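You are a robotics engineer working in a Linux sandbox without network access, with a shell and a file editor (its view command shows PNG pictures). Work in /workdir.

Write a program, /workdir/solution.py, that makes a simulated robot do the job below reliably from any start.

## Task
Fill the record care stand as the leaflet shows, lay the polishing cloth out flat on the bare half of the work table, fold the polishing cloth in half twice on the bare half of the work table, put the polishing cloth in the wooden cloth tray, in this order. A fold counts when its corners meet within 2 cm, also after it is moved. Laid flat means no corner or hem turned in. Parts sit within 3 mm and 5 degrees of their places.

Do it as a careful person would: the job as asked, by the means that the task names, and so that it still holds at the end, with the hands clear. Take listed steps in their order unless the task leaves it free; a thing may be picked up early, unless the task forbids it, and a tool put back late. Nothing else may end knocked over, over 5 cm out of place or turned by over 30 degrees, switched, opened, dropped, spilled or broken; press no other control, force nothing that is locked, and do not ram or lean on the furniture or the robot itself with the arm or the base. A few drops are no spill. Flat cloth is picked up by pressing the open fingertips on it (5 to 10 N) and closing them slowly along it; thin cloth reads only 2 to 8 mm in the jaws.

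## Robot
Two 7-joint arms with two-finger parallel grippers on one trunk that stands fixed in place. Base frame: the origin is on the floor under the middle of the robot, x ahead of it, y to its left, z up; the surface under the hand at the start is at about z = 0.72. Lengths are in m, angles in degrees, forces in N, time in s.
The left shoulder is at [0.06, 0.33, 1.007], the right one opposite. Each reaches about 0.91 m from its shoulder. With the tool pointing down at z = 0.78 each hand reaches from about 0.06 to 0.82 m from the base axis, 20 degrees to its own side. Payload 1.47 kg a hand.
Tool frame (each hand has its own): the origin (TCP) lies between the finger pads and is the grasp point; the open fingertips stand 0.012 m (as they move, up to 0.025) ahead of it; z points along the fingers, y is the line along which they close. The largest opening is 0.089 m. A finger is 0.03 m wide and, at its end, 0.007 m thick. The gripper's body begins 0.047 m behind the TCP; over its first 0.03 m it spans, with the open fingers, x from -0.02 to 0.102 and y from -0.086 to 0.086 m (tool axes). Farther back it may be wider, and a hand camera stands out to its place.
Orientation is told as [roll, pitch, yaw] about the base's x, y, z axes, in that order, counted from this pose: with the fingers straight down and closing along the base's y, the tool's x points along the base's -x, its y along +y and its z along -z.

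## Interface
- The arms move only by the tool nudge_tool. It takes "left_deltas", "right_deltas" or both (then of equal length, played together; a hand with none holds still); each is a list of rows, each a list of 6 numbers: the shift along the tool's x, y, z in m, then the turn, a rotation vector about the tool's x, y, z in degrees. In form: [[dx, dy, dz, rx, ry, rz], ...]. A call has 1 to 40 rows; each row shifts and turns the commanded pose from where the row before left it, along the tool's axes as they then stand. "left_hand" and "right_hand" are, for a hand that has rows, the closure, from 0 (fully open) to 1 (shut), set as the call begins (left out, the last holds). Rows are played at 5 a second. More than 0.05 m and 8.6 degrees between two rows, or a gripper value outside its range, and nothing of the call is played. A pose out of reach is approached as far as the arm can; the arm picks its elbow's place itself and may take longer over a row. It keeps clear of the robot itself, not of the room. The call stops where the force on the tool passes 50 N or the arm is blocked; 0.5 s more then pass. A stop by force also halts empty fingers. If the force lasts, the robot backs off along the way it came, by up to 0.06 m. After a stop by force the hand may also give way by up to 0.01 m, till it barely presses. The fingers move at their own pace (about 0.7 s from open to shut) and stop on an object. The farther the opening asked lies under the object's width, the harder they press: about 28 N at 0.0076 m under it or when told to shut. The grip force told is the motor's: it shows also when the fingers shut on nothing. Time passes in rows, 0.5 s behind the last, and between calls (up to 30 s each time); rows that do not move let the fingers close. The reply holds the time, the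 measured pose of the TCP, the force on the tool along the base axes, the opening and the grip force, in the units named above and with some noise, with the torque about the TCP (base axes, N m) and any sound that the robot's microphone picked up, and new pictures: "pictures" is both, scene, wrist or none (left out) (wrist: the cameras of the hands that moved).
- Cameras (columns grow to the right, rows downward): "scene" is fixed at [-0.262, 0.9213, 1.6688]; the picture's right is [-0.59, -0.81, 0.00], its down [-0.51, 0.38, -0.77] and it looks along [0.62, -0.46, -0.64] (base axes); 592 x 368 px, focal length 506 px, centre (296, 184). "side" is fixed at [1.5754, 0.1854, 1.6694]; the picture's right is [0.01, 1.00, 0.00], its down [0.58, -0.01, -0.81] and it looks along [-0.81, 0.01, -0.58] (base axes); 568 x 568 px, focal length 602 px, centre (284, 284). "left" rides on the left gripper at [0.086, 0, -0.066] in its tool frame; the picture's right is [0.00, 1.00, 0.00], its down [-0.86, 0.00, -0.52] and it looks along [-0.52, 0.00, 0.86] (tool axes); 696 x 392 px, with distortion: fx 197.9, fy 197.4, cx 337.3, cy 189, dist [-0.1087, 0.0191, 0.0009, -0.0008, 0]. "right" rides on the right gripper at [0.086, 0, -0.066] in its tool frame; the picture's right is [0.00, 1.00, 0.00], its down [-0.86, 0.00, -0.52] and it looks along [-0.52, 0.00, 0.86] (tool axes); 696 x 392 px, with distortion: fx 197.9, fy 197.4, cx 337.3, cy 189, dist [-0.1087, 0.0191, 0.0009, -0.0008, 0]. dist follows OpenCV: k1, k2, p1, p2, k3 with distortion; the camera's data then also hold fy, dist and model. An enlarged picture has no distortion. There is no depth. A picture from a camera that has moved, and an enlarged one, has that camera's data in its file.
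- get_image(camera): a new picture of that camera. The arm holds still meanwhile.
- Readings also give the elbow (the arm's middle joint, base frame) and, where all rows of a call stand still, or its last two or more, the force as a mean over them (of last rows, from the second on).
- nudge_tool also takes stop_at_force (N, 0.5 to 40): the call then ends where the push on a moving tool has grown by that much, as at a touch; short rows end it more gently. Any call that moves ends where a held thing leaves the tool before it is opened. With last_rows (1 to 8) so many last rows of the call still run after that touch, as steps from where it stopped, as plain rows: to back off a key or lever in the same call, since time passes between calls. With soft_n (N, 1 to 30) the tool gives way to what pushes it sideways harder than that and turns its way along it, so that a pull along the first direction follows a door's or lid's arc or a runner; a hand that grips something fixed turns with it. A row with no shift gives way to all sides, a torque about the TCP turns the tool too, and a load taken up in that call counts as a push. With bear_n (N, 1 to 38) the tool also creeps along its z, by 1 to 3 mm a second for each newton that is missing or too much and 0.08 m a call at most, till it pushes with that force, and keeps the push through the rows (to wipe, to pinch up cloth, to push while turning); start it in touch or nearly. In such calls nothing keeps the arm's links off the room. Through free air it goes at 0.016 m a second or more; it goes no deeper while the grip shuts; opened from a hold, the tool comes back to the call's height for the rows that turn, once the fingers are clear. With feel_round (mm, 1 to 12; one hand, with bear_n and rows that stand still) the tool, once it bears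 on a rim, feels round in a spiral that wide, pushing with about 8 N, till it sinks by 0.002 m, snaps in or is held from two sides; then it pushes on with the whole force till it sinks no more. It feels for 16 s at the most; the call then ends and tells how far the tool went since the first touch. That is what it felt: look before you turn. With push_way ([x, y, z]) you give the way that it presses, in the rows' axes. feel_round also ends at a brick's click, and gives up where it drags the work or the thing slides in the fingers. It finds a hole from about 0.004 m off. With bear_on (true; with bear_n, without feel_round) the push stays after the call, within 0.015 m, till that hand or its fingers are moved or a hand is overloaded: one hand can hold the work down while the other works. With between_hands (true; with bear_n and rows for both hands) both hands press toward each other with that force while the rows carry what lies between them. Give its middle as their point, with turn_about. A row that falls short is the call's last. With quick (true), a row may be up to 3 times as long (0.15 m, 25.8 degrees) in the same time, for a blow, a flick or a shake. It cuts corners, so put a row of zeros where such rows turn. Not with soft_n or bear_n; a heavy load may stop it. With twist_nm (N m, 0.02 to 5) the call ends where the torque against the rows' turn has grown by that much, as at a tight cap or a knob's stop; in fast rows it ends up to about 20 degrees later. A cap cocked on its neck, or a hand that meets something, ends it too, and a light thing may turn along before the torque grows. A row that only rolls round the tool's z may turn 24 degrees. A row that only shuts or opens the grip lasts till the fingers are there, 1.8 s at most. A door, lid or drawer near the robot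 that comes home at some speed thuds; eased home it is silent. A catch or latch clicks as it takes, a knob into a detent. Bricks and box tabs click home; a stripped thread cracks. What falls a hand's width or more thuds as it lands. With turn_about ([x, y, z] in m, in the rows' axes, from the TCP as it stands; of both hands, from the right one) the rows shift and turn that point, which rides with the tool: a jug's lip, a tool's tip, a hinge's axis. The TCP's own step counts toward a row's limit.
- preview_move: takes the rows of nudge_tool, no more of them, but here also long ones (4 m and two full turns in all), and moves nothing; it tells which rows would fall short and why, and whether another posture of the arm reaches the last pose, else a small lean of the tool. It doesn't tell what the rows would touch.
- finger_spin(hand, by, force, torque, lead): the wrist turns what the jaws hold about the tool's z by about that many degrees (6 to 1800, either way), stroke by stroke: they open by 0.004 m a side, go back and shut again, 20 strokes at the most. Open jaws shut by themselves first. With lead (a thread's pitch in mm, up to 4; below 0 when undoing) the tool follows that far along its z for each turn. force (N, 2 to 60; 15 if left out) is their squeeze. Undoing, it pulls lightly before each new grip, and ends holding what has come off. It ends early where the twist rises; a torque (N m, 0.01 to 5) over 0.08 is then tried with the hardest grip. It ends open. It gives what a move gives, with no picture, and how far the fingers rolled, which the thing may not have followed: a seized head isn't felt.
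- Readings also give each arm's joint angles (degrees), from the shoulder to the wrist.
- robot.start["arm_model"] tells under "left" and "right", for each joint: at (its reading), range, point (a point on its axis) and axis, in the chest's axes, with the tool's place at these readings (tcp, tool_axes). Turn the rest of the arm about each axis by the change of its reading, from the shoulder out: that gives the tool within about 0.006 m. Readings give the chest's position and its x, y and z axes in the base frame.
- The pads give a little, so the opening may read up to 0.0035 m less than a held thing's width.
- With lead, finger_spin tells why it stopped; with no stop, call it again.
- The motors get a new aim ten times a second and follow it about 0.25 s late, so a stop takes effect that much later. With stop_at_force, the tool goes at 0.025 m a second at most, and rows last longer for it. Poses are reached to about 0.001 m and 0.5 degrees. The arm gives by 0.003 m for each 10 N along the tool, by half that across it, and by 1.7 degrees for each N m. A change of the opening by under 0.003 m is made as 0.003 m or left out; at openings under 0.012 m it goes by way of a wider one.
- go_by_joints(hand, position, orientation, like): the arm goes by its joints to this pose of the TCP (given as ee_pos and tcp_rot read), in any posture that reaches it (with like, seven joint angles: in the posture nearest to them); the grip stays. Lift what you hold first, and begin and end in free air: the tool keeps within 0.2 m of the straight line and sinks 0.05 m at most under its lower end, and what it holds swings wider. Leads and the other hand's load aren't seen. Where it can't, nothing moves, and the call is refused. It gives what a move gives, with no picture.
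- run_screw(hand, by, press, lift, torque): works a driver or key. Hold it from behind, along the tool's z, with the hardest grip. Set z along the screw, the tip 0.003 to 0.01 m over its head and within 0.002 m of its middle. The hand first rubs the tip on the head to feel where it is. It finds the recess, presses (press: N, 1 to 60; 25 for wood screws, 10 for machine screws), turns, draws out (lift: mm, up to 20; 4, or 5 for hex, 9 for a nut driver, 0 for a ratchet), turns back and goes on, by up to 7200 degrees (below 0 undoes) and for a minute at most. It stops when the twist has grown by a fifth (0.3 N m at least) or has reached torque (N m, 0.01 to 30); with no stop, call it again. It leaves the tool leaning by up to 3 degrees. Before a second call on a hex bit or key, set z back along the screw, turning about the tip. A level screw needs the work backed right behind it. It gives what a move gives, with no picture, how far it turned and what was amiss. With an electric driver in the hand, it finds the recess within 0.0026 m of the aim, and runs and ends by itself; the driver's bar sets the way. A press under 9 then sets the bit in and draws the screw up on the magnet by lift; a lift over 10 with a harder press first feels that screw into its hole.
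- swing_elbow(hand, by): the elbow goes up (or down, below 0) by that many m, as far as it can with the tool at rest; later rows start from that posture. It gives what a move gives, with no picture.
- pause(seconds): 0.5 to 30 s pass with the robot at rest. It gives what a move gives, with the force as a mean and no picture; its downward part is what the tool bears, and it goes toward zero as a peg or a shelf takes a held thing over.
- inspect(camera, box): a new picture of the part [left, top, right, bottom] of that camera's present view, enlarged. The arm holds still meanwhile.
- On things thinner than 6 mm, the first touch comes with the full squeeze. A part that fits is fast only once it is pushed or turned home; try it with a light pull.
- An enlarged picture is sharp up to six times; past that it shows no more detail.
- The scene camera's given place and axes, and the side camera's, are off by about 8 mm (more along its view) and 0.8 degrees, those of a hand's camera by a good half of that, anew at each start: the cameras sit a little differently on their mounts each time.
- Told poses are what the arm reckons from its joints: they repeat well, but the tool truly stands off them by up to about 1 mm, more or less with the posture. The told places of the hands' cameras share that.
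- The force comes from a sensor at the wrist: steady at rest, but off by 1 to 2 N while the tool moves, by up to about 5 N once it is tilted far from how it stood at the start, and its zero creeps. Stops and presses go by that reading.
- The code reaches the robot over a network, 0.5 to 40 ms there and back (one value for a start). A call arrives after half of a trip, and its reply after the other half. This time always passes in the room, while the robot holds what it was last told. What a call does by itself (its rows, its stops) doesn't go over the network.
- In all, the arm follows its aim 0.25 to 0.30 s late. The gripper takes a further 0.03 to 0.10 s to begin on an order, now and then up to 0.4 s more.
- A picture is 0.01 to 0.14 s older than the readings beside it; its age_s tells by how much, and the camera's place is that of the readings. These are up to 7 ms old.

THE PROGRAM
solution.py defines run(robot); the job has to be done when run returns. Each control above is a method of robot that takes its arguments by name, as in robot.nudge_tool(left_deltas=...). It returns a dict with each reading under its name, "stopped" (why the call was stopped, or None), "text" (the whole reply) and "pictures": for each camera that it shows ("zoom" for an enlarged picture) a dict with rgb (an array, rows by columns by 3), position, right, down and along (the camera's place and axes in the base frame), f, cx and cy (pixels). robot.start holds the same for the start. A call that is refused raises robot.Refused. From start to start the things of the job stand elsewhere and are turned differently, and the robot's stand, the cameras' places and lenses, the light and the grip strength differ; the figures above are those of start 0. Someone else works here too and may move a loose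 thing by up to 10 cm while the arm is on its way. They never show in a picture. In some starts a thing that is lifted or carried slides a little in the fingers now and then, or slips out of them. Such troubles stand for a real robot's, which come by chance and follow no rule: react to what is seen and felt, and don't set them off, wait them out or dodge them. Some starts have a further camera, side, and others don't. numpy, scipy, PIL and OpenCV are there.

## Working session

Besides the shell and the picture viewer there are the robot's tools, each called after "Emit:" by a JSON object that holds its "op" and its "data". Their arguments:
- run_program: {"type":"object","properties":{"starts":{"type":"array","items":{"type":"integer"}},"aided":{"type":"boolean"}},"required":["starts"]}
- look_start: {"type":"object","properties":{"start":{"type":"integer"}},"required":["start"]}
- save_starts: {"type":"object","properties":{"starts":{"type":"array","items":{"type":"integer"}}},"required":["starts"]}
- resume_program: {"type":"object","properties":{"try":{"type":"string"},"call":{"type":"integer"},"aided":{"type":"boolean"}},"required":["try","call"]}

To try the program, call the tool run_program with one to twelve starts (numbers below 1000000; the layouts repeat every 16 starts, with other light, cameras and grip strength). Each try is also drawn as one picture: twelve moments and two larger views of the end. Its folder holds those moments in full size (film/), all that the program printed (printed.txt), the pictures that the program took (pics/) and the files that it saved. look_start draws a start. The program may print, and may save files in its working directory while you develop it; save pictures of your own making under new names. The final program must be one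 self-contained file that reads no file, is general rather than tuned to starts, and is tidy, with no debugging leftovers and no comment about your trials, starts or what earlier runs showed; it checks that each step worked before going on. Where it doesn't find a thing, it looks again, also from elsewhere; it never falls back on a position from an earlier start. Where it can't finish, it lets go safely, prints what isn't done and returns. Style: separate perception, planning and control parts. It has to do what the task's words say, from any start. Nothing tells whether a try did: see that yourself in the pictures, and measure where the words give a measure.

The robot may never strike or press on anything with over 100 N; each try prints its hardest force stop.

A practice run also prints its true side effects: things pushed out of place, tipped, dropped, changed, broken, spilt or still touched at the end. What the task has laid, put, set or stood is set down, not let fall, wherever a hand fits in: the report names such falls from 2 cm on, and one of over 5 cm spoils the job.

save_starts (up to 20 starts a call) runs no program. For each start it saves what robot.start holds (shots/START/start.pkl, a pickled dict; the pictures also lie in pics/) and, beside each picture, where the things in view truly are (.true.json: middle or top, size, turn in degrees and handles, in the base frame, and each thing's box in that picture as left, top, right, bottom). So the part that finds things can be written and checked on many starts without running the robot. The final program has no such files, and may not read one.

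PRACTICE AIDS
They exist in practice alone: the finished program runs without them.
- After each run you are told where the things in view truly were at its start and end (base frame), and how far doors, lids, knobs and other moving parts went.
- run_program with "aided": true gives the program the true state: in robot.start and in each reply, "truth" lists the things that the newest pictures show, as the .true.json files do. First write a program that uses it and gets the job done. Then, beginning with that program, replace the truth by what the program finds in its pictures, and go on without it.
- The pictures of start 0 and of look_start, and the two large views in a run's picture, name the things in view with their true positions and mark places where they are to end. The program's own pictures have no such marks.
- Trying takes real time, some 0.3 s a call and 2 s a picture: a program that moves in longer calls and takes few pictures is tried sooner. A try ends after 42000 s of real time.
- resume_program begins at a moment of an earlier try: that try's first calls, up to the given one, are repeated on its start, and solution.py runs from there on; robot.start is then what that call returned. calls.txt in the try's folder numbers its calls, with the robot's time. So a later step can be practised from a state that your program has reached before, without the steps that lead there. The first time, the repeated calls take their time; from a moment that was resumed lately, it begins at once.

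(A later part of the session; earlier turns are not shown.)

Emit:
{"op": "run_program", "data": {"starts": [32,1,18,3,4,5,7,25,27,29,30,8], "aided": true}}

```text
start 32: the program ran to its end; ended at 548 s after 276 calls; force stops 0; side effects: none; picture: runs/090_start32/film.png
truly, at the start (base frame, m): record wash bottle middle [0.53, 0.615, 0.8], turned -90.0 degrees; stylus fluid vial middle [0.45, 0.435, 0.78], turned -90.0 degrees; record weight middle [0.525, 0.53, 0.766], turned -90.0 degrees; single adaptor middle [0.448, 0.496, 0.754], turned -90.0 degrees; velvet record brush middle [0.447, 0.596, 0.763], turned -86.0 degrees; bubble level middle [0.52, 0.445, 0.757], turned -90.0 degrees; polishing cloth middle [0.554, 0.234, 0.742], its own corners [[0.574, 0.213, 0.721], [0.636, 0.168, 0.725], [0.55, 0.274, 0.721], [0.449, 0.256, 0.721]], 21% lying open; bare half of the work table top [0.65, 0.46, 0.72], turned -90.0 degrees; tray top [0.518, -0.177, 0.725], turned -98.0 degrees; cream care board middle [0.565, 0.53, 0.734], turned -90.0 degrees; record care stand middle [0.65, 0.53, 0.76], turned -90.0 degrees; wooden cloth tray middle [0.518, -0.177, 0.731], turned -98.0 degrees
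truly, at the end (base frame, m): record wash bottle middle [0.53, 0.615, 0.8], turned -90.0 degrees; stylus fluid vial middle [0.45, 0.435, 0.78], turned -90.0 degrees; record weight middle [0.525, 0.53, 0.766], turned -90.0 degrees; single adaptor middle [0.448, 0.496, 0.754], turned -90.0 degrees; velvet record brush middle [0.447, 0.596, 0.763], turned -86.0 degrees; bubble level middle [0.52, 0.445, 0.757], turned -90.0 degrees; polishing cloth middle [0.553, 0.194, 0.721], its own corners [[0.396, 0.268, 0.721], [0.397, 0.047, 0.723], [0.712, 0.047, 0.721], [0.693, 0.28, 0.72]], 85% lying open; bare half of the work table top [0.65, 0.46, 0.72], turned -90.0 degrees; tray top [0.518, -0.177, 0.725], turned -98.0 degrees; wooden cloth tray middle [0.518, -0.177, 0.731], turned -98.0 degrees
truly, parts that move: badge die slide slides from 0 (shut) to 100 (open) mm: 0 at the start, 0 to 0 on the way, 0 at the end; badge press plunger slides from 0 (shut) to 31 (open) mm: -0 at the start, -0 to -0 on the way, -0 at the end

start 1: the program ran to its end; ended at 564 s after 291 calls; force stops 0; side effects: none; picture: runs/090_start1/film.png
truly, at the start (base frame, m): record wash bottle middle [0.63, 0.465, 0.8], turned -90.0 degrees; stylus fluid vial middle [0.55, 0.285, 0.78], turned -90.0 degrees; record weight middle [0.625, 0.38, 0.766], turned -90.0 degrees; single adaptor middle [0.548, 0.346, 0.754], turned -90.0 degrees; velvet record brush middle [0.547, 0.446, 0.763], turned -86.0 degrees; bubble level middle [0.62, 0.295, 0.757], turned -90.0 degrees; polishing cloth middle [0.654, 0.084, 0.742], its own corners [[0.674, 0.063, 0.721], [0.736, 0.018, 0.725], [0.65, 0.124, 0.721], [0.548, 0.106, 0.721]], 21% lying open; bare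 half of the work table top [0.75, 0.31, 0.72], turned -90.0 degrees; tray top [0.616, -0.298, 0.725], turned -94.0 degrees; cream care board middle [0.665, 0.38, 0.734], turned -90.0 degrees; record care stand middle [0.75, 0.38, 0.76], turned -90.0 degrees; wooden cloth tray middle [0.616, -0.298, 0.731], turned -94.0 degrees
truly, at the end (base frame, m): record wash bottle middle [0.63, 0.465, 0.8], turned -90.0 degrees; stylus fluid vial middle [0.55, 0.285, 0.78], turned -90.0 degrees; record weight middle [0.625, 0.38, 0.766], turned -90.0 degrees; single adaptor middle [0.548, 0.346, 0.754], turned -90.0 degrees; velvet record brush middle [0.547, 0.446, 0.763], turned -86.0 degrees; bubble level middle [0.62, 0.295, 0.757], turned -90.0 degrees; polishing cloth middle [0.722, 0.037, 0.726], its own corners [[0.731, 0.238, 0.721], [0.537, 0.001, 0.721], [0.799, -0.027, 0.748], [0.738, 0.087, 0.733]], 50% lying open; bare half of the work table top [0.75, 0.31, 0.72], turned -90.0 degrees; tray top [0.616, -0.298, 0.725], turned -94.0 degrees; wooden cloth tray middle [0.616, -0.298, 0.731], turned -94.0 degrees
truly, parts that move: badge die slide slides from 0 (shut) to 100 (open) mm: 0 at the start, 0 to 0 on the way, 0 at the end; badge press plunger slides from 0 (shut) to 31 (open) mm: -0 at the start, -0 to -0 on the way, -0 at the end

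start 18: the program ran to its end; ended at 485 s after 257 calls; force stops 0; side effects: none; picture: runs/090_start18/film.png
truly, at the start (base frame, m): record wash bottle middle [0.58, 0.515, 0.8], turned -90.0 degrees; stylus fluid vial middle [0.5, 0.335, 0.78], turned -90.0 degrees; record weight middle [0.575, 0.43, 0.766], turned -90.0 degrees; single adaptor middle [0.498, 0.396, 0.754], turned -90.0 degrees; velvet record brush middle [0.497, 0.496, 0.763], turned -86.0 degrees; bubble level middle [0.57, 0.345, 0.757], turned -90.0 degrees; polishing cloth middle [0.604, 0.134, 0.742], its own corners [[0.624, 0.113, 0.721], [0.686, 0.068, 0.725], [0.6, 0.174, 0.721], [0.499, 0.156, 0.721]], 21% lying open; bare half of the work table top [0.7, 0.36, 0.72], turned -90.0 degrees; tray top [0.553, -0.254, 0.725], turned -89.0 degrees; wooden cloth tray middle [0.553, -0.254, 0.731], turned -89.0 degrees; cream care board middle [0.615, 0.43, 0.734], turned -90.0 degrees
truly, at the end (base frame, m): record wash bottle middle [0.58, 0.515, 0.8], turned -90.0 degrees; stylus fluid vial middle [0.5, 0.335, 0.78], turned -90.0 degrees; record weight middle [0.575, 0.43, 0.766], turned -90.0 degrees; single adaptor middle [0.498, 0.396, 0.754], turned -90.0 degrees; velvet record brush middle [0.497, 0.496, 0.763], turned -86.0 degrees; bubble level middle [0.57, 0.345, 0.757], turned -90.0 degrees; polishing cloth middle [0.565, -0.049, 0.733], its own corners [[0.476, -0.033, 0.721], [0.484, -0.029, 0.721], [0.558, 0.045, 0.721], [0.584, 0.086, 0.729]], 25% lying open; bare half of the work table top [0.7, 0.36, 0.72], turned -90.0 degrees; tray top [0.553, -0.254, 0.725], turned -89.0 degrees; wooden cloth tray middle [0.553, -0.254, 0.731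], turned -89.0 degrees
truly, parts that move: badge die slide slides from 0 (shut) to 100 (open) mm: 0 at the start, 0 to 0 on the way, 0 at the end; badge press plunger slides from 0 (shut) to 31 (open) mm: -0 at the start, -0 to -0 on the way, -0 at the end

start 3: the program ran to its end; ended at 512 s after 284 calls; force stops 0; side effects: none; picture: runs/090_start3/film.png
truly, at the start (base frame, m): record wash bottle middle [0.63, 0.565, 0.8], turned -90.0 degrees; stylus fluid vial middle [0.55, 0.385, 0.78], turned -90.0 degrees; record weight middle [0.625, 0.48, 0.766], turned -90.0 degrees; single adaptor middle [0.548, 0.446, 0.754], turned -90.0 degrees; velvet record brush middle [0.547, 0.546, 0.763], turned -86.0 degrees; bubble level middle [0.62, 0.395, 0.757], turned -90.0 degrees; polishing cloth middle [0.654, 0.184, 0.742], its own corners [[0.674, 0.163, 0.721], [0.736, 0.118, 0.725], [0.65, 0.224, 0.721], [0.549, 0.206, 0.721]], 21% lying open; bare half of the work table top [0.75, 0.41, 0.72], turned -90.0 degrees; tray top [0.617, -0.22, 0.725], turned -90.0 degrees; wooden cloth tray middle [0.617, -0.22, 0.731], turned -90.0 degrees; cream care board middle [0.665, 0.48, 0.734], turned -90.0 degrees
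truly, at the end (base frame, m): record wash bottle middle [0.63, 0.565, 0.8], turned -90.0 degrees; stylus fluid vial middle [0.55, 0.385, 0.78], turned -90.0 degrees; record weight middle [0.625, 0.48, 0.766], turned -90.0 degrees; single adaptor middle [0.548, 0.446, 0.754], turned -90.0 degrees; velvet record brush middle [0.547, 0.546, 0.763], turned -86.0 degrees; bubble level middle [0.62, 0.395, 0.757], turned -90.0 degrees; polishing cloth middle [0.634, 0.15, 0.722], its own corners [[0.768, -0.025, 0.724], [0.473, 0.066, 0.721], [0.49, 0.317, 0.721], [0.805, 0.286, 0.721]], 92% lying open; bare half of the work table top [0.75, 0.41, 0.72], turned -90.0 degrees; tray top [0.617, -0.22, 0.725], turned -90.0 degrees; wooden cloth tray middle [0.617, -0.22, 0.731], turned -90.0 degrees
truly, parts that move: badge die slide slides from 0 (shut) to 100 (open) mm: 0 at the start, 0 to 0 on the way, 0 at the end; badge press plunger slides from 0 (shut) to 31 (open) mm: -0 at the start, -0 to -0 on the way, -0 at the end

start 4: the program ran to its end; ended at 542 s after 285 calls; force stops 0; side effects: none; picture: runs/090_start4/film.png
truly, at the start (base frame, m): record wash bottle middle [0.58, 0.465, 0.8], turned -90.0 degrees; stylus fluid vial middle [0.5, 0.285, 0.78], turned -90.0 degrees; record weight middle [0.575, 0.38, 0.766], turned -90.0 degrees; single adaptor middle [0.498, 0.346, 0.754], turned -90.0 degrees; velvet record brush middle [0.497, 0.446, 0.763], turned -86.0 degrees; bubble level middle [0.57, 0.295, 0.757], turned -90.0 degrees; polishing cloth middle [0.604, 0.084, 0.742], its own corners [[0.624, 0.063, 0.721], [0.686, 0.018, 0.725], [0.6, 0.124, 0.721], [0.498, 0.106, 0.721]], 21% lying open; bare half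 of the work table top [0.7, 0.31, 0.72], turned -90.0 degrees; tray top [0.576, -0.257, 0.725], turned -91.0 degrees; cream care board middle [0.615, 0.38, 0.734], turned -90.0 degrees; record care stand middle [0.7, 0.38, 0.76], turned -90.0 degrees
truly, at the end (base frame, m): record wash bottle middle [0.58, 0.465, 0.8], turned -90.0 degrees; stylus fluid vial middle [0.5, 0.285, 0.78], turned -90.0 degrees; record weight middle [0.575, 0.38, 0.766], turned -90.0 degrees; single adaptor middle [0.498, 0.346, 0.754], turned -90.0 degrees; velvet record brush middle [0.497, 0.446, 0.763], turned -86.0 degrees; bubble level middle [0.57, 0.295, 0.757], turned -90.0 degrees; polishing cloth middle [0.608, 0.035, 0.723], its own corners [[0.445, 0.186, 0.721], [0.463, -0.06, 0.721], [0.764, -0.12, 0.721], [0.761, 0.182, 0.726]], 92% lying open; bare half of the work table top [0.7, 0.31, 0.72], turned -90.0 degrees; tray top [0.576, -0.257, 0.725], turned -91.0 degrees; wooden cloth tray middle [0.576, -0.257, 0.731], turned -91.0 degrees
truly, parts that move: badge die slide slides from 0 (shut) to 100 (open) mm: 0 at the start, 0 to 0 on the way, 0 at the end; badge press plunger slides from 0 (shut) to 31 (open) mm: -0 at the start, -0 to -0 on the way, -0 at the end

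start 5: the program ran to its end; ended at 515 s after 288 calls; force stops 0; side effects: none; picture: runs/090_start5/film.png
truly, at the start (base frame, m): record wash bottle middle [0.48, 0.565, 0.8], turned -90.0 degrees; stylus fluid vial middle [0.4, 0.385, 0.78], turned -90.0 degrees; record weight middle [0.475, 0.48, 0.766], turned -90.0 degrees; single adaptor middle [0.398, 0.446, 0.754], turned -90.0 degrees; velvet record brush middle [0.397, 0.546, 0.763], turned -86.0 degrees; bubble level middle [0.47, 0.395, 0.757], turned -90.0 degrees; polishing cloth middle [0.504, 0.184, 0.742], its own corners [[0.524, 0.163, 0.721], [0.586, 0.118, 0.725], [0.5, 0.224, 0.721], [0.399, 0.206, 0.721]], 21% lying open; bare half of the work table top [0.6, 0.41, 0.72], turned -90.0 degrees; tray top [0.453, -0.154, 0.725], turned -92.0 degrees; cream care board middle [0.515, 0.48, 0.734], turned -90.0 degrees; record care stand middle [0.6, 0.48, 0.76], turned -90.0 degrees; wooden cloth tray middle [0.453, -0.154, 0.731], turned -92.0 degrees
truly, at the end (base frame, m): record wash bottle middle [0.48, 0.565, 0.8], turned -90.0 degrees; stylus fluid vial middle [0.4, 0.385, 0.78], turned -90.0 degrees; record weight middle [0.475, 0.48, 0.766], turned -90.0 degrees; single adaptor middle [0.398, 0.446, 0.754], turned -90.0 degrees; velvet record brush middle [0.397, 0.546, 0.763], turned -86.0 degrees; bubble level middle [0.47, 0.395, 0.757], turned -90.0 degrees; polishing cloth middle [0.496, 0.159, 0.721], its own corners [[0.654, -0.003, 0.721], [0.656, 0.315, 0.721], [0.341, 0.318, 0.721], [0.355, 0.017, 0.733]], 99% lying open; bare half of the work table top [0.6, 0.41, 0.72], turned -90.0 degrees; tray top [0.453, -0.154, 0.725], turned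 -92.0 degrees; wooden cloth tray middle [0.453, -0.154, 0.731], turned -92.0 degrees
truly, parts that move: badge die slide slides from 0 (shut) to 100 (open) mm: 0 at the start, 0 to 0 on the way, 0 at the end; badge press plunger slides from 0 (shut) to 31 (open) mm: -0 at the start, -0 to -0 on the way, -0 at the end

start 7: the program ran to its end; ended at 549 s after 310 calls; force stops 0; side effects: none; picture: runs/090_start7/film.png
truly, at the start (base frame, m): record wash bottle middle [0.63, 0.515, 0.8], turned -90.0 degrees; stylus fluid vial middle [0.55, 0.335, 0.78], turned -90.0 degrees; record weight middle [0.625, 0.43, 0.766], turned -90.0 degrees; single adaptor middle [0.548, 0.396, 0.754], turned -90.0 degrees; velvet record brush middle [0.547, 0.496, 0.763], turned -86.0 degrees; bubble level middle [0.62, 0.345, 0.757], turned -90.0 degrees; polishing cloth middle [0.654, 0.134, 0.742], its own corners [[0.674, 0.113, 0.721], [0.736, 0.068, 0.725], [0.65, 0.174, 0.721], [0.549, 0.156, 0.721]], 21% lying open; bare half of the work table top [0.75, 0.36, 0.72], turned -90.0 degrees; tray top [0.622, -0.26, 0.725], turned -89.0 degrees; cream care board middle [0.665, 0.43, 0.734], turned -90.0 degrees
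truly, at the end (base frame, m): record wash bottle middle [0.63, 0.515, 0.8], turned -90.0 degrees; stylus fluid vial middle [0.55, 0.335, 0.78], turned -90.0 degrees; record weight middle [0.625, 0.43, 0.766], turned -90.0 degrees; single adaptor middle [0.548, 0.396, 0.754], turned -90.0 degrees; velvet record brush middle [0.547, 0.496, 0.763], turned -86.0 degrees; bubble level middle [0.62, 0.345, 0.757], turned -90.0 degrees; polishing cloth middle [0.708, 0.072, 0.727], its own corners [[0.625, 0.103, 0.721], [0.726, -0.001, 0.739], [0.762, 0.166, 0.768], [0.544, 0.142, 0.721]], 46% lying open; bare half of the work table top [0.75, 0.36, 0.72], turned -90.0 degrees; tray top [0.622, -0.26, 0.725], turned -89.0 degrees; wooden cloth tray middle [0.622, -0.26, 0.731], turned -89.0 degrees
truly, parts that move: badge die slide slides from 0 (shut) to 100 (open) mm: 0 at the start, 0 to 0 on the way, 0 at the end; badge press plunger slides from 0 (shut) to 31 (open) mm: -0 at the start, -0 to -0 on the way, -0 at the end

start 25: the program ran to its end; ended at 488 s after 266 calls; force stops 0; side effects: none; picture: runs/090_start25/film.png
truly, at the start (base frame, m): record wash bottle middle [0.53, 0.465, 0.8], turned -90.0 degrees; stylus fluid vial middle [0.45, 0.285, 0.78], turned -90.0 degrees; record weight middle [0.525, 0.38, 0.766], turned -90.0 degrees; single adaptor middle [0.448, 0.346, 0.754], turned -90.0 degrees; velvet record brush middle [0.447, 0.446, 0.763], turned -86.0 degrees; bubble level middle [0.52, 0.295, 0.757], turned -90.0 degrees; polishing cloth middle [0.554, 0.085, 0.742], its own corners [[0.574, 0.063, 0.721], [0.636, 0.018, 0.725], [0.55, 0.124, 0.721], [0.448, 0.106, 0.721]], 21% lying open; bare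 half of the work table top [0.65, 0.31, 0.72], turned -90.0 degrees; tray top [0.507, -0.275, 0.725], turned -88.0 degrees; cream care board middle [0.565, 0.38, 0.734], turned -90.0 degrees; record care stand middle [0.65, 0.38, 0.76], turned -90.0 degrees; wooden cloth tray middle [0.507, -0.275, 0.731], turned -88.0 degrees
truly, at the end (base frame, m): record wash bottle middle [0.53, 0.465, 0.8], turned -90.0 degrees; stylus fluid vial middle [0.45, 0.285, 0.78], turned -90.0 degrees; record weight middle [0.525, 0.38, 0.766], turned -90.0 degrees; single adaptor middle [0.448, 0.346, 0.754], turned -90.0 degrees; velvet record brush middle [0.447, 0.446, 0.763], turned -86.0 degrees; bubble level middle [0.52, 0.295, 0.757], turned -90.0 degrees; polishing cloth middle [0.638, 0.036, 0.731], its own corners [[0.562, -0.006, 0.721], [0.604, 0.172, 0.723], [0.65, 0.195, 0.727], [0.691, -0.001, 0.721]], 32% lying open; bare half of the work table top [0.65, 0.31, 0.72], turned -90.0 degrees; tray top [0.507, -0.275, 0.725], turned -88.0 degrees; wooden cloth tray middle [0.507, -0.275, 0.731], turned -88.0 degrees
truly, parts that move: badge die slide slides from 0 (shut) to 100 (open) mm: 0 at the start, 0 to 0 on the way, 0 at the end; badge press plunger slides from 0 (shut) to 31 (open) mm: -0 at the start, -0 to -0 on the way, -0 at the end

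start 27: the program ran to its end; ended at 519 s after 268 calls; force stops 0; side effects: none; picture: runs/090_start27/film.png
truly, at the start (base frame, m): record wash bottle middle [0.63, 0.515, 0.8], turned -90.0 degrees; stylus fluid vial middle [0.55, 0.335, 0.78], turned -90.0 degrees; record weight middle [0.625, 0.43, 0.766], turned -90.0 degrees; single adaptor middle [0.548, 0.396, 0.754], turned -90.0 degrees; velvet record brush middle [0.547, 0.496, 0.763], turned -86.0 degrees; bubble level middle [0.62, 0.345, 0.757], turned -90.0 degrees; polishing cloth middle [0.654, 0.134, 0.742], its own corners [[0.674, 0.113, 0.721], [0.736, 0.068, 0.725], [0.65, 0.174, 0.721], [0.549, 0.156, 0.721]], 21% lying open; bare half of the work table top [0.75, 0.36, 0.72], turned -90.0 degrees; tray top [0.605, -0.218, 0.725], turned -92.0 degrees; cream care board middle [0.665, 0.43, 0.734], turned -90.0 degrees; record care stand middle [0.75, 0.43, 0.76], turned -90.0 degrees
truly, at the end (base frame, m): record wash bottle middle [0.63, 0.515, 0.8], turned -90.0 degrees; stylus fluid vial middle [0.55, 0.335, 0.78], turned -90.0 degrees; record weight middle [0.625, 0.43, 0.766], turned -90.0 degrees; single adaptor middle [0.548, 0.396, 0.754], turned -90.0 degrees; velvet record brush middle [0.547, 0.496, 0.763], turned -86.0 degrees; bubble level middle [0.62, 0.345, 0.757], turned -90.0 degrees; polishing cloth middle [0.712, 0.095, 0.731], its own corners [[0.69, 0.168, 0.724], [0.788, 0.022, 0.721], [0.535, 0.087, 0.721], [0.771, 0.258, 0.722]], 44% lying open; bare half of the work table top [0.75, 0.36, 0.72], turned -90.0 degrees; tray top [0.605, -0.218, 0.725], turned -92.0 degrees; wooden cloth tray middle [0.605, -0.218, 0.731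], turned -92.0 degrees; leaflet middle [0.939, 0.29, 0.853], turned -92.0 degrees
truly, parts that move: badge die slide slides from 0 (shut) to 100 (open) mm: 0 at the start, 0 to 0 on the way, 0 at the end; badge press plunger slides from 0 (shut) to 31 (open) mm: -0 at the start, -0 to -0 on the way, -0 at the end

start 29: the program ran to its end; ended at 412 s after 216 calls; force stops 0; side effects: none; picture: runs/090_start29/film.png
truly, at the start (base frame, m): record wash bottle middle [0.48, 0.465, 0.8], turned -90.0 degrees; stylus fluid vial middle [0.4, 0.285, 0.78], turned -90.0 degrees; record weight middle [0.475, 0.38, 0.766], turned -90.0 degrees; single adaptor middle [0.398, 0.346, 0.754], turned -90.0 degrees; velvet record brush middle [0.397, 0.446, 0.763], turned -86.0 degrees; bubble level middle [0.47, 0.295, 0.757], turned -90.0 degrees; polishing cloth middle [0.504, 0.084, 0.742], its own corners [[0.524, 0.063, 0.721], [0.586, 0.018, 0.725], [0.5, 0.124, 0.721], [0.398, 0.106, 0.721]], 21% lying open; bare half of the work table top [0.6, 0.31, 0.72], turned -90.0 degrees; tray top [0.458, -0.29, 0.725], turned -88.0 degrees; cream care board middle [0.515, 0.38, 0.734], turned -90.0 degrees; record care stand middle [0.6, 0.38, 0.76], turned -90.0 degrees
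truly, at the end (base frame, m): record wash bottle middle [0.48, 0.465, 0.8], turned -90.0 degrees; stylus fluid vial middle [0.4, 0.285, 0.78], turned -90.0 degrees; record weight middle [0.475, 0.38, 0.766], turned -90.0 degrees; single adaptor middle [0.398, 0.346, 0.754], turned -90.0 degrees; velvet record brush middle [0.397, 0.446, 0.763], turned -86.0 degrees; bubble level middle [0.47, 0.295, 0.757], turned -90.0 degrees; polishing cloth middle [0.465, -0.287, 0.728], its own corners [[0.536, -0.209, 0.727], [0.535, -0.214, 0.726], [0.535, -0.211, 0.741], [0.533, -0.208, 0.728]], 26% lying open; bare half of the work table top [0.6, 0.31, 0.72], turned -90.0 degrees; tray top [0.458, -0.29, 0.725], turned -88.0 degrees; wooden cloth tray middle [0.458, -0.29, 0.731], turned -88.0 degrees
truly, parts that move: badge die slide slides from 0 (shut) to 100 (open) mm: 0 at the start, 0 to 0 on the way, 0 at the end; badge press plunger slides from 0 (shut) to 31 (open) mm: -0 at the start, -0 to -0 on the way, -0 at the end

start 30: the program ran to its end; ended at 414 s after 220 calls; force stops 0; side effects: none; picture: runs/090_start30/film.png
truly, at the start (base frame, m): record wash bottle middle [0.48, 0.615, 0.8], turned -90.0 degrees; stylus fluid vial middle [0.4, 0.435, 0.78], turned -90.0 degrees; record weight middle [0.475, 0.53, 0.766], turned -90.0 degrees; single adaptor middle [0.398, 0.496, 0.754], turned -90.0 degrees; velvet record brush middle [0.397, 0.596, 0.763], turned -86.0 degrees; bubble level middle [0.47, 0.445, 0.757], turned -90.0 degrees; polishing cloth middle [0.504, 0.235, 0.742], its own corners [[0.524, 0.213, 0.721], [0.586, 0.168, 0.725], [0.5, 0.274, 0.721], [0.398, 0.256, 0.721]], 21% lying open; bare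 half of the work table top [0.6, 0.46, 0.72], turned -90.0 degrees; tray top [0.468, -0.133, 0.725], turned -97.0 degrees; cream care board middle [0.515, 0.53, 0.734], turned -90.0 degrees; record care stand middle [0.6, 0.53, 0.76], turned -90.0 degrees; wooden cloth tray middle [0.468, -0.133, 0.731], turned -97.0 degrees; leaflet middle [0.807, 0.34, 0.853], turned -95.0 degrees; badge press plunger middle [0.87, -0.04, 0.857], slid to -0.0 (shut 0.0, open 0.031)
truly, at the end (base frame, m): record wash bottle middle [0.48, 0.615, 0.8], turned -90.0 degrees; stylus fluid vial middle [0.4, 0.435, 0.78], turned -90.0 degrees; record weight middle [0.475, 0.53, 0.766], turned -90.0 degrees; single adaptor middle [0.398, 0.496, 0.754], turned -90.0 degrees; velvet record brush middle [0.397, 0.596, 0.763], turned -86.0 degrees; bubble level middle [0.47, 0.445, 0.757], turned -90.0 degrees; polishing cloth middle [0.469, -0.133, 0.728], its own corners [[0.552, -0.067, 0.735], [0.55, -0.073, 0.726], [0.554, -0.067, 0.727], [0.549, -0.067, 0.733]], 26% lying open; bare half of the work table top [0.6, 0.46, 0.72], turned -90.0 degrees; tray top [0.468, -0.133, 0.725], turned -97.0 degrees; wooden cloth tray middle [0.468, -0.133, 0.731], turned -97.0 degrees
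truly, parts that move: badge press plunger slides from 0 (shut) to 31 (open) mm: -0 at the start, -0 to -0 on the way, -0 at the end; badge die slide slides from 0 (shut) to 100 (open) mm: 0 at the start, 0 to 0 on the way, 0 at the end

start 8: the program ran to its end; ended at 498 s after 270 calls; force stops 0; side effects: none; picture: runs/090_start8/film.png
truly, at the start (base frame, m): record wash bottle middle [0.53, 0.565, 0.8], turned -90.0 degrees; stylus fluid vial middle [0.45, 0.385, 0.78], turned -90.0 degrees; record weight middle [0.525, 0.48, 0.766], turned -90.0 degrees; single adaptor middle [0.448, 0.446, 0.754], turned -90.0 degrees; velvet record brush middle [0.447, 0.546, 0.763], turned -86.0 degrees; bubble level middle [0.52, 0.395, 0.757], turned -90.0 degrees; polishing cloth middle [0.554, 0.185, 0.742], its own corners [[0.574, 0.163, 0.721], [0.636, 0.118, 0.725], [0.55, 0.224, 0.721], [0.448, 0.206, 0.721]], 21% lying open; bare half of the work table top [0.65, 0.41, 0.72], turned -90.0 degrees; tray top [0.509, -0.18, 0.725], turned -92.0 degrees; wooden cloth tray middle [0.509, -0.18, 0.731], turned -92.0 degrees; cream care board middle [0.565, 0.48, 0.734], turned -90.0 degrees
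truly, at the end (base frame, m): record wash bottle middle [0.53, 0.565, 0.8], turned -90.0 degrees; stylus fluid vial middle [0.45, 0.385, 0.78], turned -90.0 degrees; record weight middle [0.525, 0.48, 0.766], turned -90.0 degrees; single adaptor middle [0.448, 0.446, 0.754], turned -90.0 degrees; velvet record brush middle [0.447, 0.546, 0.763], turned -86.0 degrees; bubble level middle [0.52, 0.395, 0.757], turned -90.0 degrees; polishing cloth middle [0.55, 0.15, 0.721], its own corners [[0.696, -0.012, 0.724], [0.712, 0.293, 0.721], [0.399, 0.312, 0.721], [0.393, 0.013, 0.734]], 98% lying open; bare half of the work table top [0.65, 0.41, 0.72], turned -90.0 degrees; tray top [0.509, -0.18, 0.725], turned -92.0 degrees; wooden cloth tray middle [0.509, -0.18, 0.731], turned -92.0 degrees
truly, parts that move: badge die slide slides from 0 (shut) to 100 (open) mm: 0 at the start, 0 to 0 on the way, 0 at the end; badge press plunger slides from 0 (shut) to 31 (open) mm: -0 at the start, -0 to -0 on the way, -0 at the end
```

```bash
cd /workdir; python sq.py 090; grep -h "TENT\|GAPS pinched\|GAPS ridge\|GAPS taken" runs/090_start*/log.txt | cut -c1-120
```

```text
090_start1 [17:21] out [34:40] spr [59:71] [63:72] NEAR [96:98] smooth [116:100] F1 [135:52 f1 m322] shift [143:51 f1 m319] F2 !slip [177:46 f1 m307] loosen out lay_out [198:21] out [215:23] lay_out [221:22] out [240:27] spr [267:43] spr [291:50]  real 6799
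090_start18 [17:21] out [33:37] spr [54:61] spr [76:39] out [96:65] spr [117:74] [121:74] NEAR [155:98] smooth [175:100] F1 [195:51 f1 m317] shift [203:51 f1 m315] F2 !slip [238:46 f1 m302] loosen out lay_out [257:25]  real 5595
090_start25 [17:21] out [32:35] spr [56:76] [60:76] NEAR [94:100] F1 [114:51 f1 m320] shift [122:51 f1 m318] F2 !slip [155:47 f1 m307] loosen out lay_out [175:24] out [201:24] out [218:33] spr [244:27] spr [266:32]  real 6013
090_start27 [17:21] out [33:33] spr [58:67] [62:68] NEAR [93:98] smooth [112:100] F1 [132:51 f1 m316] shift [140:51 f1 m314] F2 !slip [175:47 f1 m302] loosen out lay_out [194:24] out !nothing [217:25] out [237:38] spr [259:43] spr !short [268:44]  real 5940
090_start29 [17:21] out [34:41] spr [59:79] [63:79] NEAR [97:96] smooth [116:98] F1 [134:52 f1 m314] shift [142:50 f1 m312] F2 [174:25 f2 m21] settle [190:25 f2 m17] shift [199:26 f2 m17] put_away [215:26 f2 m15] INTRAY  real 4782
090_start3 [17:21] out !nothing [39:23] out [58:38] spr [83:57] [87:58] NEAR [120:98] smooth [140:99] F1 [160:50 f1 m317] shift [169:50 f1 m316] loosen out lay_out [188:25] out [205:29] spr [225:62] [229:61] NEAR [263:88] smooth [284:92]  real 5819
090_start30 [17:21] out [36:40] spr [62:74] [66:75] NEAR [98:100] smooth [118:100] F1 [138:52 f1 m317] shift [146:51 f1 m316] F2 [178:26 f2 m20] settle [194:26 f2 m16] shift [203:26 f2 m16] put_away [219:26 f2 m11] INTRAY  real 4767
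090_start32 [17:21] out [36:31] spr [61:42] spr [86:35] out [105:42] spr [125:62] [129:63] NEAR [160:85] NEAR [193:84] turn_over [210:70] NEAR [243:87] NEAR [276:85]  real 6773
090_start4 [17:21] out [32:33] spr [51:76] [55:77] NEAR [89:97] smooth [110:99] F1 [129:52 f1 m318] shift [137:51 f1 m316] F2 !slip [172:47 f1 m305] loosen out lay_out [191:25] out [209:35] spr [230:40] spr [252:67] NEAR [285:92]  real 6065
090_start5 [17:21] out [35:37] spr [56:66] [60:66] NEAR [94:100] smooth [114:100] NEAR [145:100] smooth [165:99] turn_over [182:85] NEAR [216:100] smooth [235:99] NEAR [267:100] smooth [288:99]  real 5640
090_start7 [17:21] out [34:39] spr [59:81] [63:83] NEAR [97:99] F1 [117:53 f1 m317] shift [126:50 f1 m314] F2 !slip [162:48 f1 m311] loosen out lay_out [183:21] out [202:41] spr [225:53] spr !nothing [245:53] out [263:31] spr [285:56] spr [310:46]  real 6684
090_start8 [17:21] out [36:41] spr [57:80] [61:80] NEAR [94:100] smooth [114:100] F1 [133:51 f1 m319] shift [142:51 f1 m318] F2 !slip [175:45 f1 m301] loosen out lay_out [194:20] out [212:38] spr [236:95] [240:96] pull [249:94] smooth [270:98]  real 5648
288.7   GAPS ridge [(45.6, 0), (4.0, 7)] 
290.7   TENT LEN 310 line [174.2 -39.5   0. ]
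304.6   GAPS pinched [(12.0, 26), (4.0, 8)] LEN 234
408.1   GAPS ridge [(46.0, 0), (4.4, 6)] 
410.1   TENT LEN 300 line [175.5 -40.9   0. ]
424.3   GAPS pinched [(7.2, 25), (4.0, 6)] LEN 232
244.6   GAPS ridge [(45.5, 0), (3.5, 6)] 
246.5   TENT LEN 305 line [173.5 -40.1   0. ]
260.8   GAPS pinched [(8.4, 8), (3.5, 6)] LEN 235
297.6   GAPS ridge [(46.4, 0), (3.2, 10)] 
299.5   TENT LEN 300 line [175.5 -39.1   0. ]
316.4   GAPS pinched [(8.0, 10), (3.2, 10)] LEN 235
296.5   GAPS ridge [(45.6, 0), (3.2, 12)] 
298.5   TENT LEN 310 line [173.7 -41.8   0. ]
312.4   GAPS pinched [(4.1, 28), (3.2, 12)] LEN 244
350.3   GAPS taken [(0.0, 23), (3.6, 27)] 
397.3   GAPS taken [(0.0, 22), (3.2, 28)] 
298.7   GAPS ridge [(46.0, 0), (3.6, 7)] 
300.7   TENT LEN 304 line [174.6 -40.5   0. ]
313.7   GAPS pinched [(6.5, 21), (3.6, 7)] LEN 238
352.0   GAPS taken [(0.0, 22), (3.6, 27)] 
399.3   GAPS taken [(0.0, 21), (3.2, 27)] 
286.5   GAPS ridge [(45.9, 0), (3.7, 8)] 
288.5   TENT LEN 302 line [175.2 -42.2   0. ]
301.0   GAPS pinched [(8.5, 7), (3.7, 8)] LEN 233
249.7   GAPS ridge [(45.5, 0), (4.4, 7)] 
251.6   TENT LEN 297 line [175.3 -41.5   0. ]
266.1   GAPS pinched [(3.5, 28), (4.4, 6)] LEN 235
287.7   GAPS ridge [(45.6, 0), (2.4, 28)] 
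289.7   TENT LEN 299 line [174.1 -41.8   0. ]
302.9   GAPS pinched [(9.7, 28), (2.4, 28)] LEN 230
```

```bash
cd /workdir && for s in 25 7; do sed -n '/> fold_second/,/SEEN/p' runs/090_start$s/log.txt | cut -c1-210 | head -48; echo; done
```

```text
224.7 > fold_second
233.6 #123 nudge 40 {'left_hand': 0.48, 'right_hand': 0.48} l [541.9 130.7 787.8] [  0.2  -0.2 -86.7] gap 45.5 g0 F[0.  0.5 0.3] r [ 547.3 -128.4  778.2] [ 0.3 -0.2 93.2] gap 46.4 g0 F[0.7 0.2 0.4] 
234.3 #124 nudge 1  l [542.  130.5 788.2] [  0.2  -0.2 -86.7] gap 45.5 g0 F[-0.1  0.5  0.2] r [ 547.4 -128.9  777.9] [ 0.3 -0.2 93.3] gap 46.4 g0 F[0.5 0.2 0.3] 
234.3 #125 look left
234.3   DISAGREE 0.0 cm2
236.6 #126 nudge 8  l [540.8  60.2 783.5] [ -0.1   0.  -86.8] gap 45.5 g0 F[-0.3  0.5 -0.1] r [547.9 -59.  773.1] [-0.1  0.2 93.3] gap 46.4 g0 F[ 0.3 -0.4  0.7] 
238.4 #127 nudge 6  l [542.2  61.5 757.7] [ -0.1   0.  -86.7] gap 45.5 g0 F[-0.3  0.6  0. ] r [548.7 -59.1 747.8] [-0.2  0.2 93.3] gap 46.4 g0 F[ 0.4 -0.2  0.3] 
239.9 #128 nudge 2 {'bear_n': 15} r [551.  -56.5 743.8] [-0.3 -0.5 93.6] gap 48.0 g2 F[ 0.2  0.  13.1] 
241.1 #129 nudge 3 {'right_hand': 0.57, 'bear_n': 15} r [552.1 -56.5 744.8] [-0.7 -0.5 93.6] gap 39.2 g3 F[ 0.4 -0.9 15.7] 
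242.2 #130 nudge 3 {'right_hand': 0.66, 'bear_n': 15} r [551.9 -56.1 745.6] [-0.9 -0.4 93.6] gap 30.4 g2 F[ 0.5 -0.2 15.4] 
243.4 #131 nudge 3 {'right_hand': 0.75, 'bear_n': 15} r [551.9 -56.1 746.1] [-0.5 -0.5 93.6] gap 21.1 g1 F[ 0.1 -0.6 16.1] 
244.6 #132 nudge 3 {'right_hand': 1.0, 'bear_n': 15} r [551.1 -56.  745.9] [-0.3 -0.6 93.4] gap 3.5 g6 F[-1.2 -0.3 16. ] 
244.6   GAPS ridge [(45.5, 0), (3.5, 6)] 
246.5 #133 nudge 7 {'left_hand': 0.17} l [544.7  60.3 766.4] [ -0.1   0.  -86.7] gap 73.7 g0 F[-0.2  0.7  0.1] r [548.9 -58.7 765.9] [ 0.3 -0.2 93.3] gap 3.5 g7 F[ 0.2 -0.3  0.3] 
246.5 #134 look left
246.5   TENT LEN 305 line [173.5 -40.1   0. ]
246.5   TRUE [[16, 9, 6], [320, 27, 2], [325, 28, 1], [19, 10, 1]] open 0.47 top 37 sides [  6. 305.   5. 307.] MEET 310
248.4 #135 nudge 6  l [544.3  61.  741.4] [ -0.1   0.  -86.7] gap 73.7 g0 F[0.1 0.4 0.3] 
249.3 #136 nudge 2 {'bear_n': 10} l [546.2  60.5 739.3] [  0.   -0.1 -86.7] gap 75.2 g3 F[-1.1  1.6  9.9] 
250.5 #137 nudge 3 {'bear_n': 10} l [546.6  60.4 739.2] [ -0.2  -0.3 -86.7] gap 75.7 g3 F[-0.8  1.9  9.7] 
251.9 #138 nudge 3 {'left_hand': 0.26, 'bear_n': 10} l [547.5  59.1 741.8] [ -0.1  -0.3 -86.7] gap 67.1 g3 F[-0.8  0.5 10.3] 
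253.6 #139 nudge 3 {'left_hand': 0.35, 'bear_n': 10} l [548.7  58.8 743.7] [  0.   -0.2 -86.7] gap 58.3 g3 F[0.2 0.9 9.8] 
255.3 #140 nudge 3 {'left_hand': 0.44, 'bear_n': 10} l [547.4  58.5 744.7] [  0.2  -0.1 -86.8] gap 50.8 g1 F[-0.1  0.   9.3] 
256.5 #141 nudge 3 {'left_hand': 0.53, 'bear_n': 10} l [548.   58.8 746.3] [  0.3  -0.4 -86.8] gap 41.6 g1 F[1.4 0.5 9.5] 
257.7 #142 nudge 3 {'left_hand': 0.62, 'bear_n': 10} l [547.6  58.8 747.2] [  0.2  -0.2 -86.8] gap 30.4 g2 F[0.6 0.4 9.4] 
259.0 #143 nudge 3 {'left_hand': 0.71, 'bear_n': 10} l [547.9  58.9 747.5] [  0.1  -0.1 -86.8] gap 24.0 g2 F[0.6 0.4 9.5] 
260.8 #144 nudge 3 {'left_hand': 1.0, 'bear_n': 10} l [548.   59.3 747.7] [  0.2  -0.3 -86.8] gap 8.4 g8 F[ 0.6 -0.1  9.4] 
260.8 #145 look left
260.8   GAPS pinched [(8.4, 8), (3.5, 6)] LEN 235
260.8 #146 look left
260.8   TRUE [[50, 31, 7], [288, 41, 2], [294, 43, 1], [51, 30, 1]] open 0.4 top 37 sides [  6. 238.   6. 243.] MEET 244
262.8 #147 nudge 4 {'left_hand': 0.1, 'bear_n': 10} l [546.   60.5 737.4] [ -0.1  -0.1 -86.8] gap 81.2 g4 F[-1.3  1.7  9.4] 
264.2 #148 nudge 5  l [542.4  61.6 757.8] [ -0.1   0.  -86.8] gap 79.6 g0 F[ 0.   0.5 -0.3] r [550.9 -56.4 757.5] [-0.2 -0.3 93.2] gap 3.5 g7 F[0.3 0.  0.3] STOP stopped in row 5 (left hand): the held thing lef
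264.2 < SETBACK fold_second stopped in row 5 (left hand): the held thing left the tool; the commanded pose is now the measured one
265.2 #149 nudge 2  l [542.5  61.5 756.6] [ -0.1   0.  -86.8] gap 79.6 g0 F[0.1 0.4 0.2] r [550.9 -56.5 756.5] [-0.2 -0.3 93.3] gap 3.5 g7 F[ 0.1 -0.5  0.6] 
266.6 #150 nudge 2 {'left_hand': 0.55, 'right_hand': 0.55} l [542.5  61.5 756.7] [ -0.1   0.  -86.8] gap 39.6 g0 F[0.  0.6 0.2] r [550.9 -56.5 756.5] [ 0.3 -0.2 93.3] gap 39.6 g0 F[ 0.7 -0.7  0.9] 
268.3 #151 nudge 6  l [542.6  61.9 837.3] [ -0.1  -0.1 -86.8] gap 39.6 g0 F[-0.3  0.4 -0.1] r [550.4 -56.1 836.8] [-0.3  0.2 93.3] gap 39.6 g0 F[-0.1 -0.4  0.2] 
275.1 #152 nudge 31  l [ 338.6  579.1 1050.1] [-0.4  0.1 80.2] gap 39.6 g0 F[ 0.1  0.5 -0.1] 
282.5 #153 nudge 34  r [ 359.8 -359.5 1050.4] [  0.2   0.1 -50.2] gap 39.6 g0 F[ 0.4 -0.2  0.4] 
286.3 #154 nudge 16 {'left_hand': 1.0} l [ 528.7   50.7 1075.5] [ 0.3 -2.9 -0.3] gap 0.0 g18 F[0.1 0.3 0.1] r [ 359.8 -360.3 1049.5] [  0.   -0.4 -49.8] gap 39.6 g0 F[ 0.2 -0.8  0.5] 
286.3 #155 look left
286.3   SEEN f1 area 0.46 [163.6 -46.9] -89.7 sides [-10.  13. -17.  -4.] [19. 33. 17.  8.] corners [25. 37. 11.  6.] excess [ -0.2 -25.5]

223.3 > fold_second
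232.1 #127 nudge 40 {'left_hand': 0.48, 'right_hand': 0.48} l [642.3 162.4 787.6] [ -0.2  -0.1 -87.5] gap 45.5 g0 F[-0.3  0.4 -0.4] r [648.9 -95.9 777.9] [ 0.1  0.  92.6] gap 46.4 g0 F[ 0.5 -0.6  0.6] 
232.8 #128 nudge 1  l [642.6 163.3 788. ] [ -0.1  -0.1 -87.5] gap 45.5 g0 F[ 0.   0.3 -0.4] r [648.5 -95.9 777.8] [ 0.1  0.  92.7] gap 46.4 g0 F[ 0.2 -0.4  0.3] 
232.8 #129 look left
232.8   DISAGREE 0.0 cm2
235.1 #130 nudge 8  l [642.4  94.3 782.5] [  0.    0.1 -87.2] gap 45.5 g0 F[-0.3  0.7 -0.5] r [647.8 -24.9 772.6] [ 0.1  0.1 92.7] gap 46.4 g0 F[ 0.5 -0.3  0.4] 
236.8 #131 nudge 6  l [642.8  93.8 757.9] [  0.    0.1 -87.2] gap 45.5 g0 F[ 0.2  0.5 -0.2] r [648.  -26.4 747.5] [-0.3 -0.1 92.7] gap 46.4 g0 F[ 0.4 -0.2  0.4] 
237.7 #132 nudge 2 {'bear_n': 15} r [650.9 -25.2 744.6] [-0.3 -0.3 92.8] gap 47.3 g2 F[-1.7 -2.  11.6] 
238.8 #133 nudge 3 {'bear_n': 15} r [651.3 -25.2 744.5] [ 0.  -0.5 92.9] gap 47.3 g3 F[-2.4 -2.5 14.3] 
240.0 #134 nudge 3 {'bear_n': 15} r [653.  -24.9 744.1] [ 0.6 -0.7 92.7] gap 47.3 g2 F[ 0.6 -1.  13.6] 
241.3 #135 nudge 3 {'right_hand': 0.57, 'bear_n': 15} r [653.4 -24.1 745.2] [ 0.5 -0.4 92.7] gap 38.5 g3 F[-0.3 -0.5 14.5] 
242.4 #136 nudge 3 {'right_hand': 0.66, 'bear_n': 15} r [653.5 -24.1 745.8] [ 0.1 -0.8 92.7] gap 29.3 g1 F[-0.6 -0.6 15.5] 
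243.7 #137 nudge 3 {'right_hand': 0.75, 'bear_n': 15} r [653.4 -24.1 746.1] [ 0.  -0.9 92.7] gap 22.4 g1 F[ 0.6 -0.1 15. ] 
249.7 #138 nudge 3 {'right_hand': 1.0, 'bear_n': 15} r [653.  -23.9 745.7] [ 0.  -0.5 92.8] gap 4.4 g7 F[-0.3 -0.7 14.7] 
249.7   GAPS ridge [(45.5, 0), (4.4, 7)] 
251.6 #139 nudge 7 {'left_hand': 0.17} l [647.9  94.  766.9] [  0.    0.1 -87.2] gap 73.7 g0 F[-0.4  0.6 -0.5] r [649.  -26.2 764.1] [ 0.8 -0.1 92.7] gap 4.4 g6 F[ 0.5 -0.1  0.1] 
251.6 #140 look left
251.6   TENT LEN 297 line [175.3 -41.5   0. ]
251.6   TRUE [[20, 14, 4], [323, 22, 2], [327, 23, 1], [22, 13, 3]] open 0.48 top 34 sides [  2. 303.   4. 305.] MEET 307
253.3 #141 nudge 6  l [647.2  94.2 740.8] [  0.   -0.2 -87.5] gap 73.7 g0 F[-0.1  0.6 -0.2] 
254.3 #142 nudge 2 {'bear_n': 10} l [648.6  93.9 738.4] [  0.   -0.3 -87.5] gap 74.4 g2 F[-1.5  0.8  7.8] 
255.4 #143 nudge 3 {'bear_n': 10} l [649.5  94.  738.4] [ -0.3  -0.4 -87.5] gap 74.8 g4 F[-1.8  0.6  9. ] 
256.5 #144 nudge 3 {'bear_n': 10} l [650.2  93.9 737.7] [ -0.6  -0.1 -87.5] gap 75.2 g4 F[-1.6  0.8  9.8] 
258.2 #145 nudge 3 {'left_hand': 0.26, 'bear_n': 10} l [651.4  93.5 739.8] [ -0.5  -0.1 -87.5] gap 66.9 g3 F[ 0.   0.5 10.2] 
259.5 #146 nudge 3 {'left_hand': 0.35, 'bear_n': 10} l [651.8  93.3 742.1] [ -0.4  -0.4 -87.5] gap 58.1 g3 F[-0.5  0.3 10.9] 
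260.6 #147 nudge 3 {'left_hand': 0.44, 'bear_n': 10} l [651.5  93.2 743.8] [ -0.4  -0.1 -87.5] gap 49.9 g3 F[-0.8  0.4 10.7] 
261.7 #148 nudge 3 {'left_hand': 0.53, 'bear_n': 10} l [651.6  93.6 744.8] [ -0.1  -0.4 -87.5] gap 42.0 g2 F[ 0.4  0.2 10.4] 
262.9 #149 nudge 3 {'left_hand': 0.62, 'bear_n': 10} l [651.4  93.1 745.6] [ -0.1  -0.1 -87.5] gap 34.8 g2 F[-0.9  0.6 10.8] 
264.0 #150 nudge 3 {'left_hand': 0.71, 'bear_n': 10} l [651.6  93.3 746.1] [  0.   -0.3 -87.6] gap 25.3 g2 F[-0.9  0.3 11.1] 
266.1 #151 nudge 3 {'left_hand': 1.0, 'bear_n': 10} l [650.7  93.7 745.8] [ -0.1  -0.3 -87.6] gap 3.5 g28 F[-0.1  0.3  9.8] 
266.1 #152 look left
266.1   GAPS pinched [(3.5, 28), (4.4, 6)] LEN 235
266.1 #153 look left
266.1   TRUE [[58, 38, 3], [288, 37, 2], [299, 37, 1], [58, 36, 2]] open 0.39 top 35 sides [  2. 230.  11. 241.] MEET 241
268.1 #154 nudge 4 {'left_hand': 0.1, 'bear_n': 10} l [649.6  94.2 736. ] [ -0.4  -0.4 -87.6] gap 81.6 g4 F[-1.2  1.2  9.9] 
269.4 #155 nudge 5  l [645.3  94.4 756.5] [ -0.2   0.2 -87.2] gap 80.1 g0 F[-0.2  0.4 -0.5] r [653.2 -24.  756.6] [ 0.6 -0.7 92.7] gap 4.4 g6 F[ 0.2 -0.3  0.4] STOP stopped in row 5 (left hand): the held thing 
269.4 < SETBACK fold_second stopped in row 5 (left hand): the held thing left the tool; the commanded pose is now the measured one
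270.3 #156 nudge 2  l [645.3  94.4 756.5] [ -0.2   0.2 -87.2] gap 80.1 g0 F[-0.2  0.5 -0.6] r [652.7 -23.3 756.3] [ 0.1  0.  92.7] gap 4.4 g6 F[ 0.4 -0.4  0.7] 
271.6 #157 nudge 2 {'right_hand': 0.55, 'left_hand': 0.55} l [645.3  94.4 756.5] [ -0.2   0.2 -87.2] gap 40.0 g0 F[-0.4  0.1 -0.5] r [652.7 -23.3 756.3] [ 0.1  0.  92.7] gap 40.5 g0 F[ 0.4 -0.4  0.8] 
273.4 #158 nudge 6  l [644.6  94.9 836.4] [  0.1   0.  -87.2] gap 40.0 g0 F[-0.4  0.4 -0.5] r [652.8 -23.5 836.4] [-0.1  0.  92.7] gap 40.5 g0 F[ 0.4 -0.4  0.4] 
280.7 #159 nudge 34  r [ 360.1 -359.9 1050.4] [ -0.1  -0.2 -49.9] gap 40.5 g0 F[ 0.3 -0.3  0.5] 
287.4 #160 nudge 31  l [ 340.2  581.1 1046.9] [-0.1  0.4 79.9] gap 40.0 g0 F[-0.2  0.5 -0.6] 
291.4 #161 nudge 17 {'left_hand': 1.0} l [ 629.1   85.5 1078.5] [ 0.1 -3.2  0.2] gap 0.0 g22 F[-0.2  0.8 -0.6] r [ 360.1 -360.1 1050.2] [  0.1   0.3 -50. ] gap 40.5 g0 F[ 0.4 -0.7  0.5] 
291.4 #162 look left
291.4   SEEN f1 area 0.47 [188.4 -46.8] -86.0 sides [ -8.  -2. -15.   8.] [17.  7. 13. 30.] corners [ 5.  8. 33. 24.] excess [  0.7 -18.8]
```

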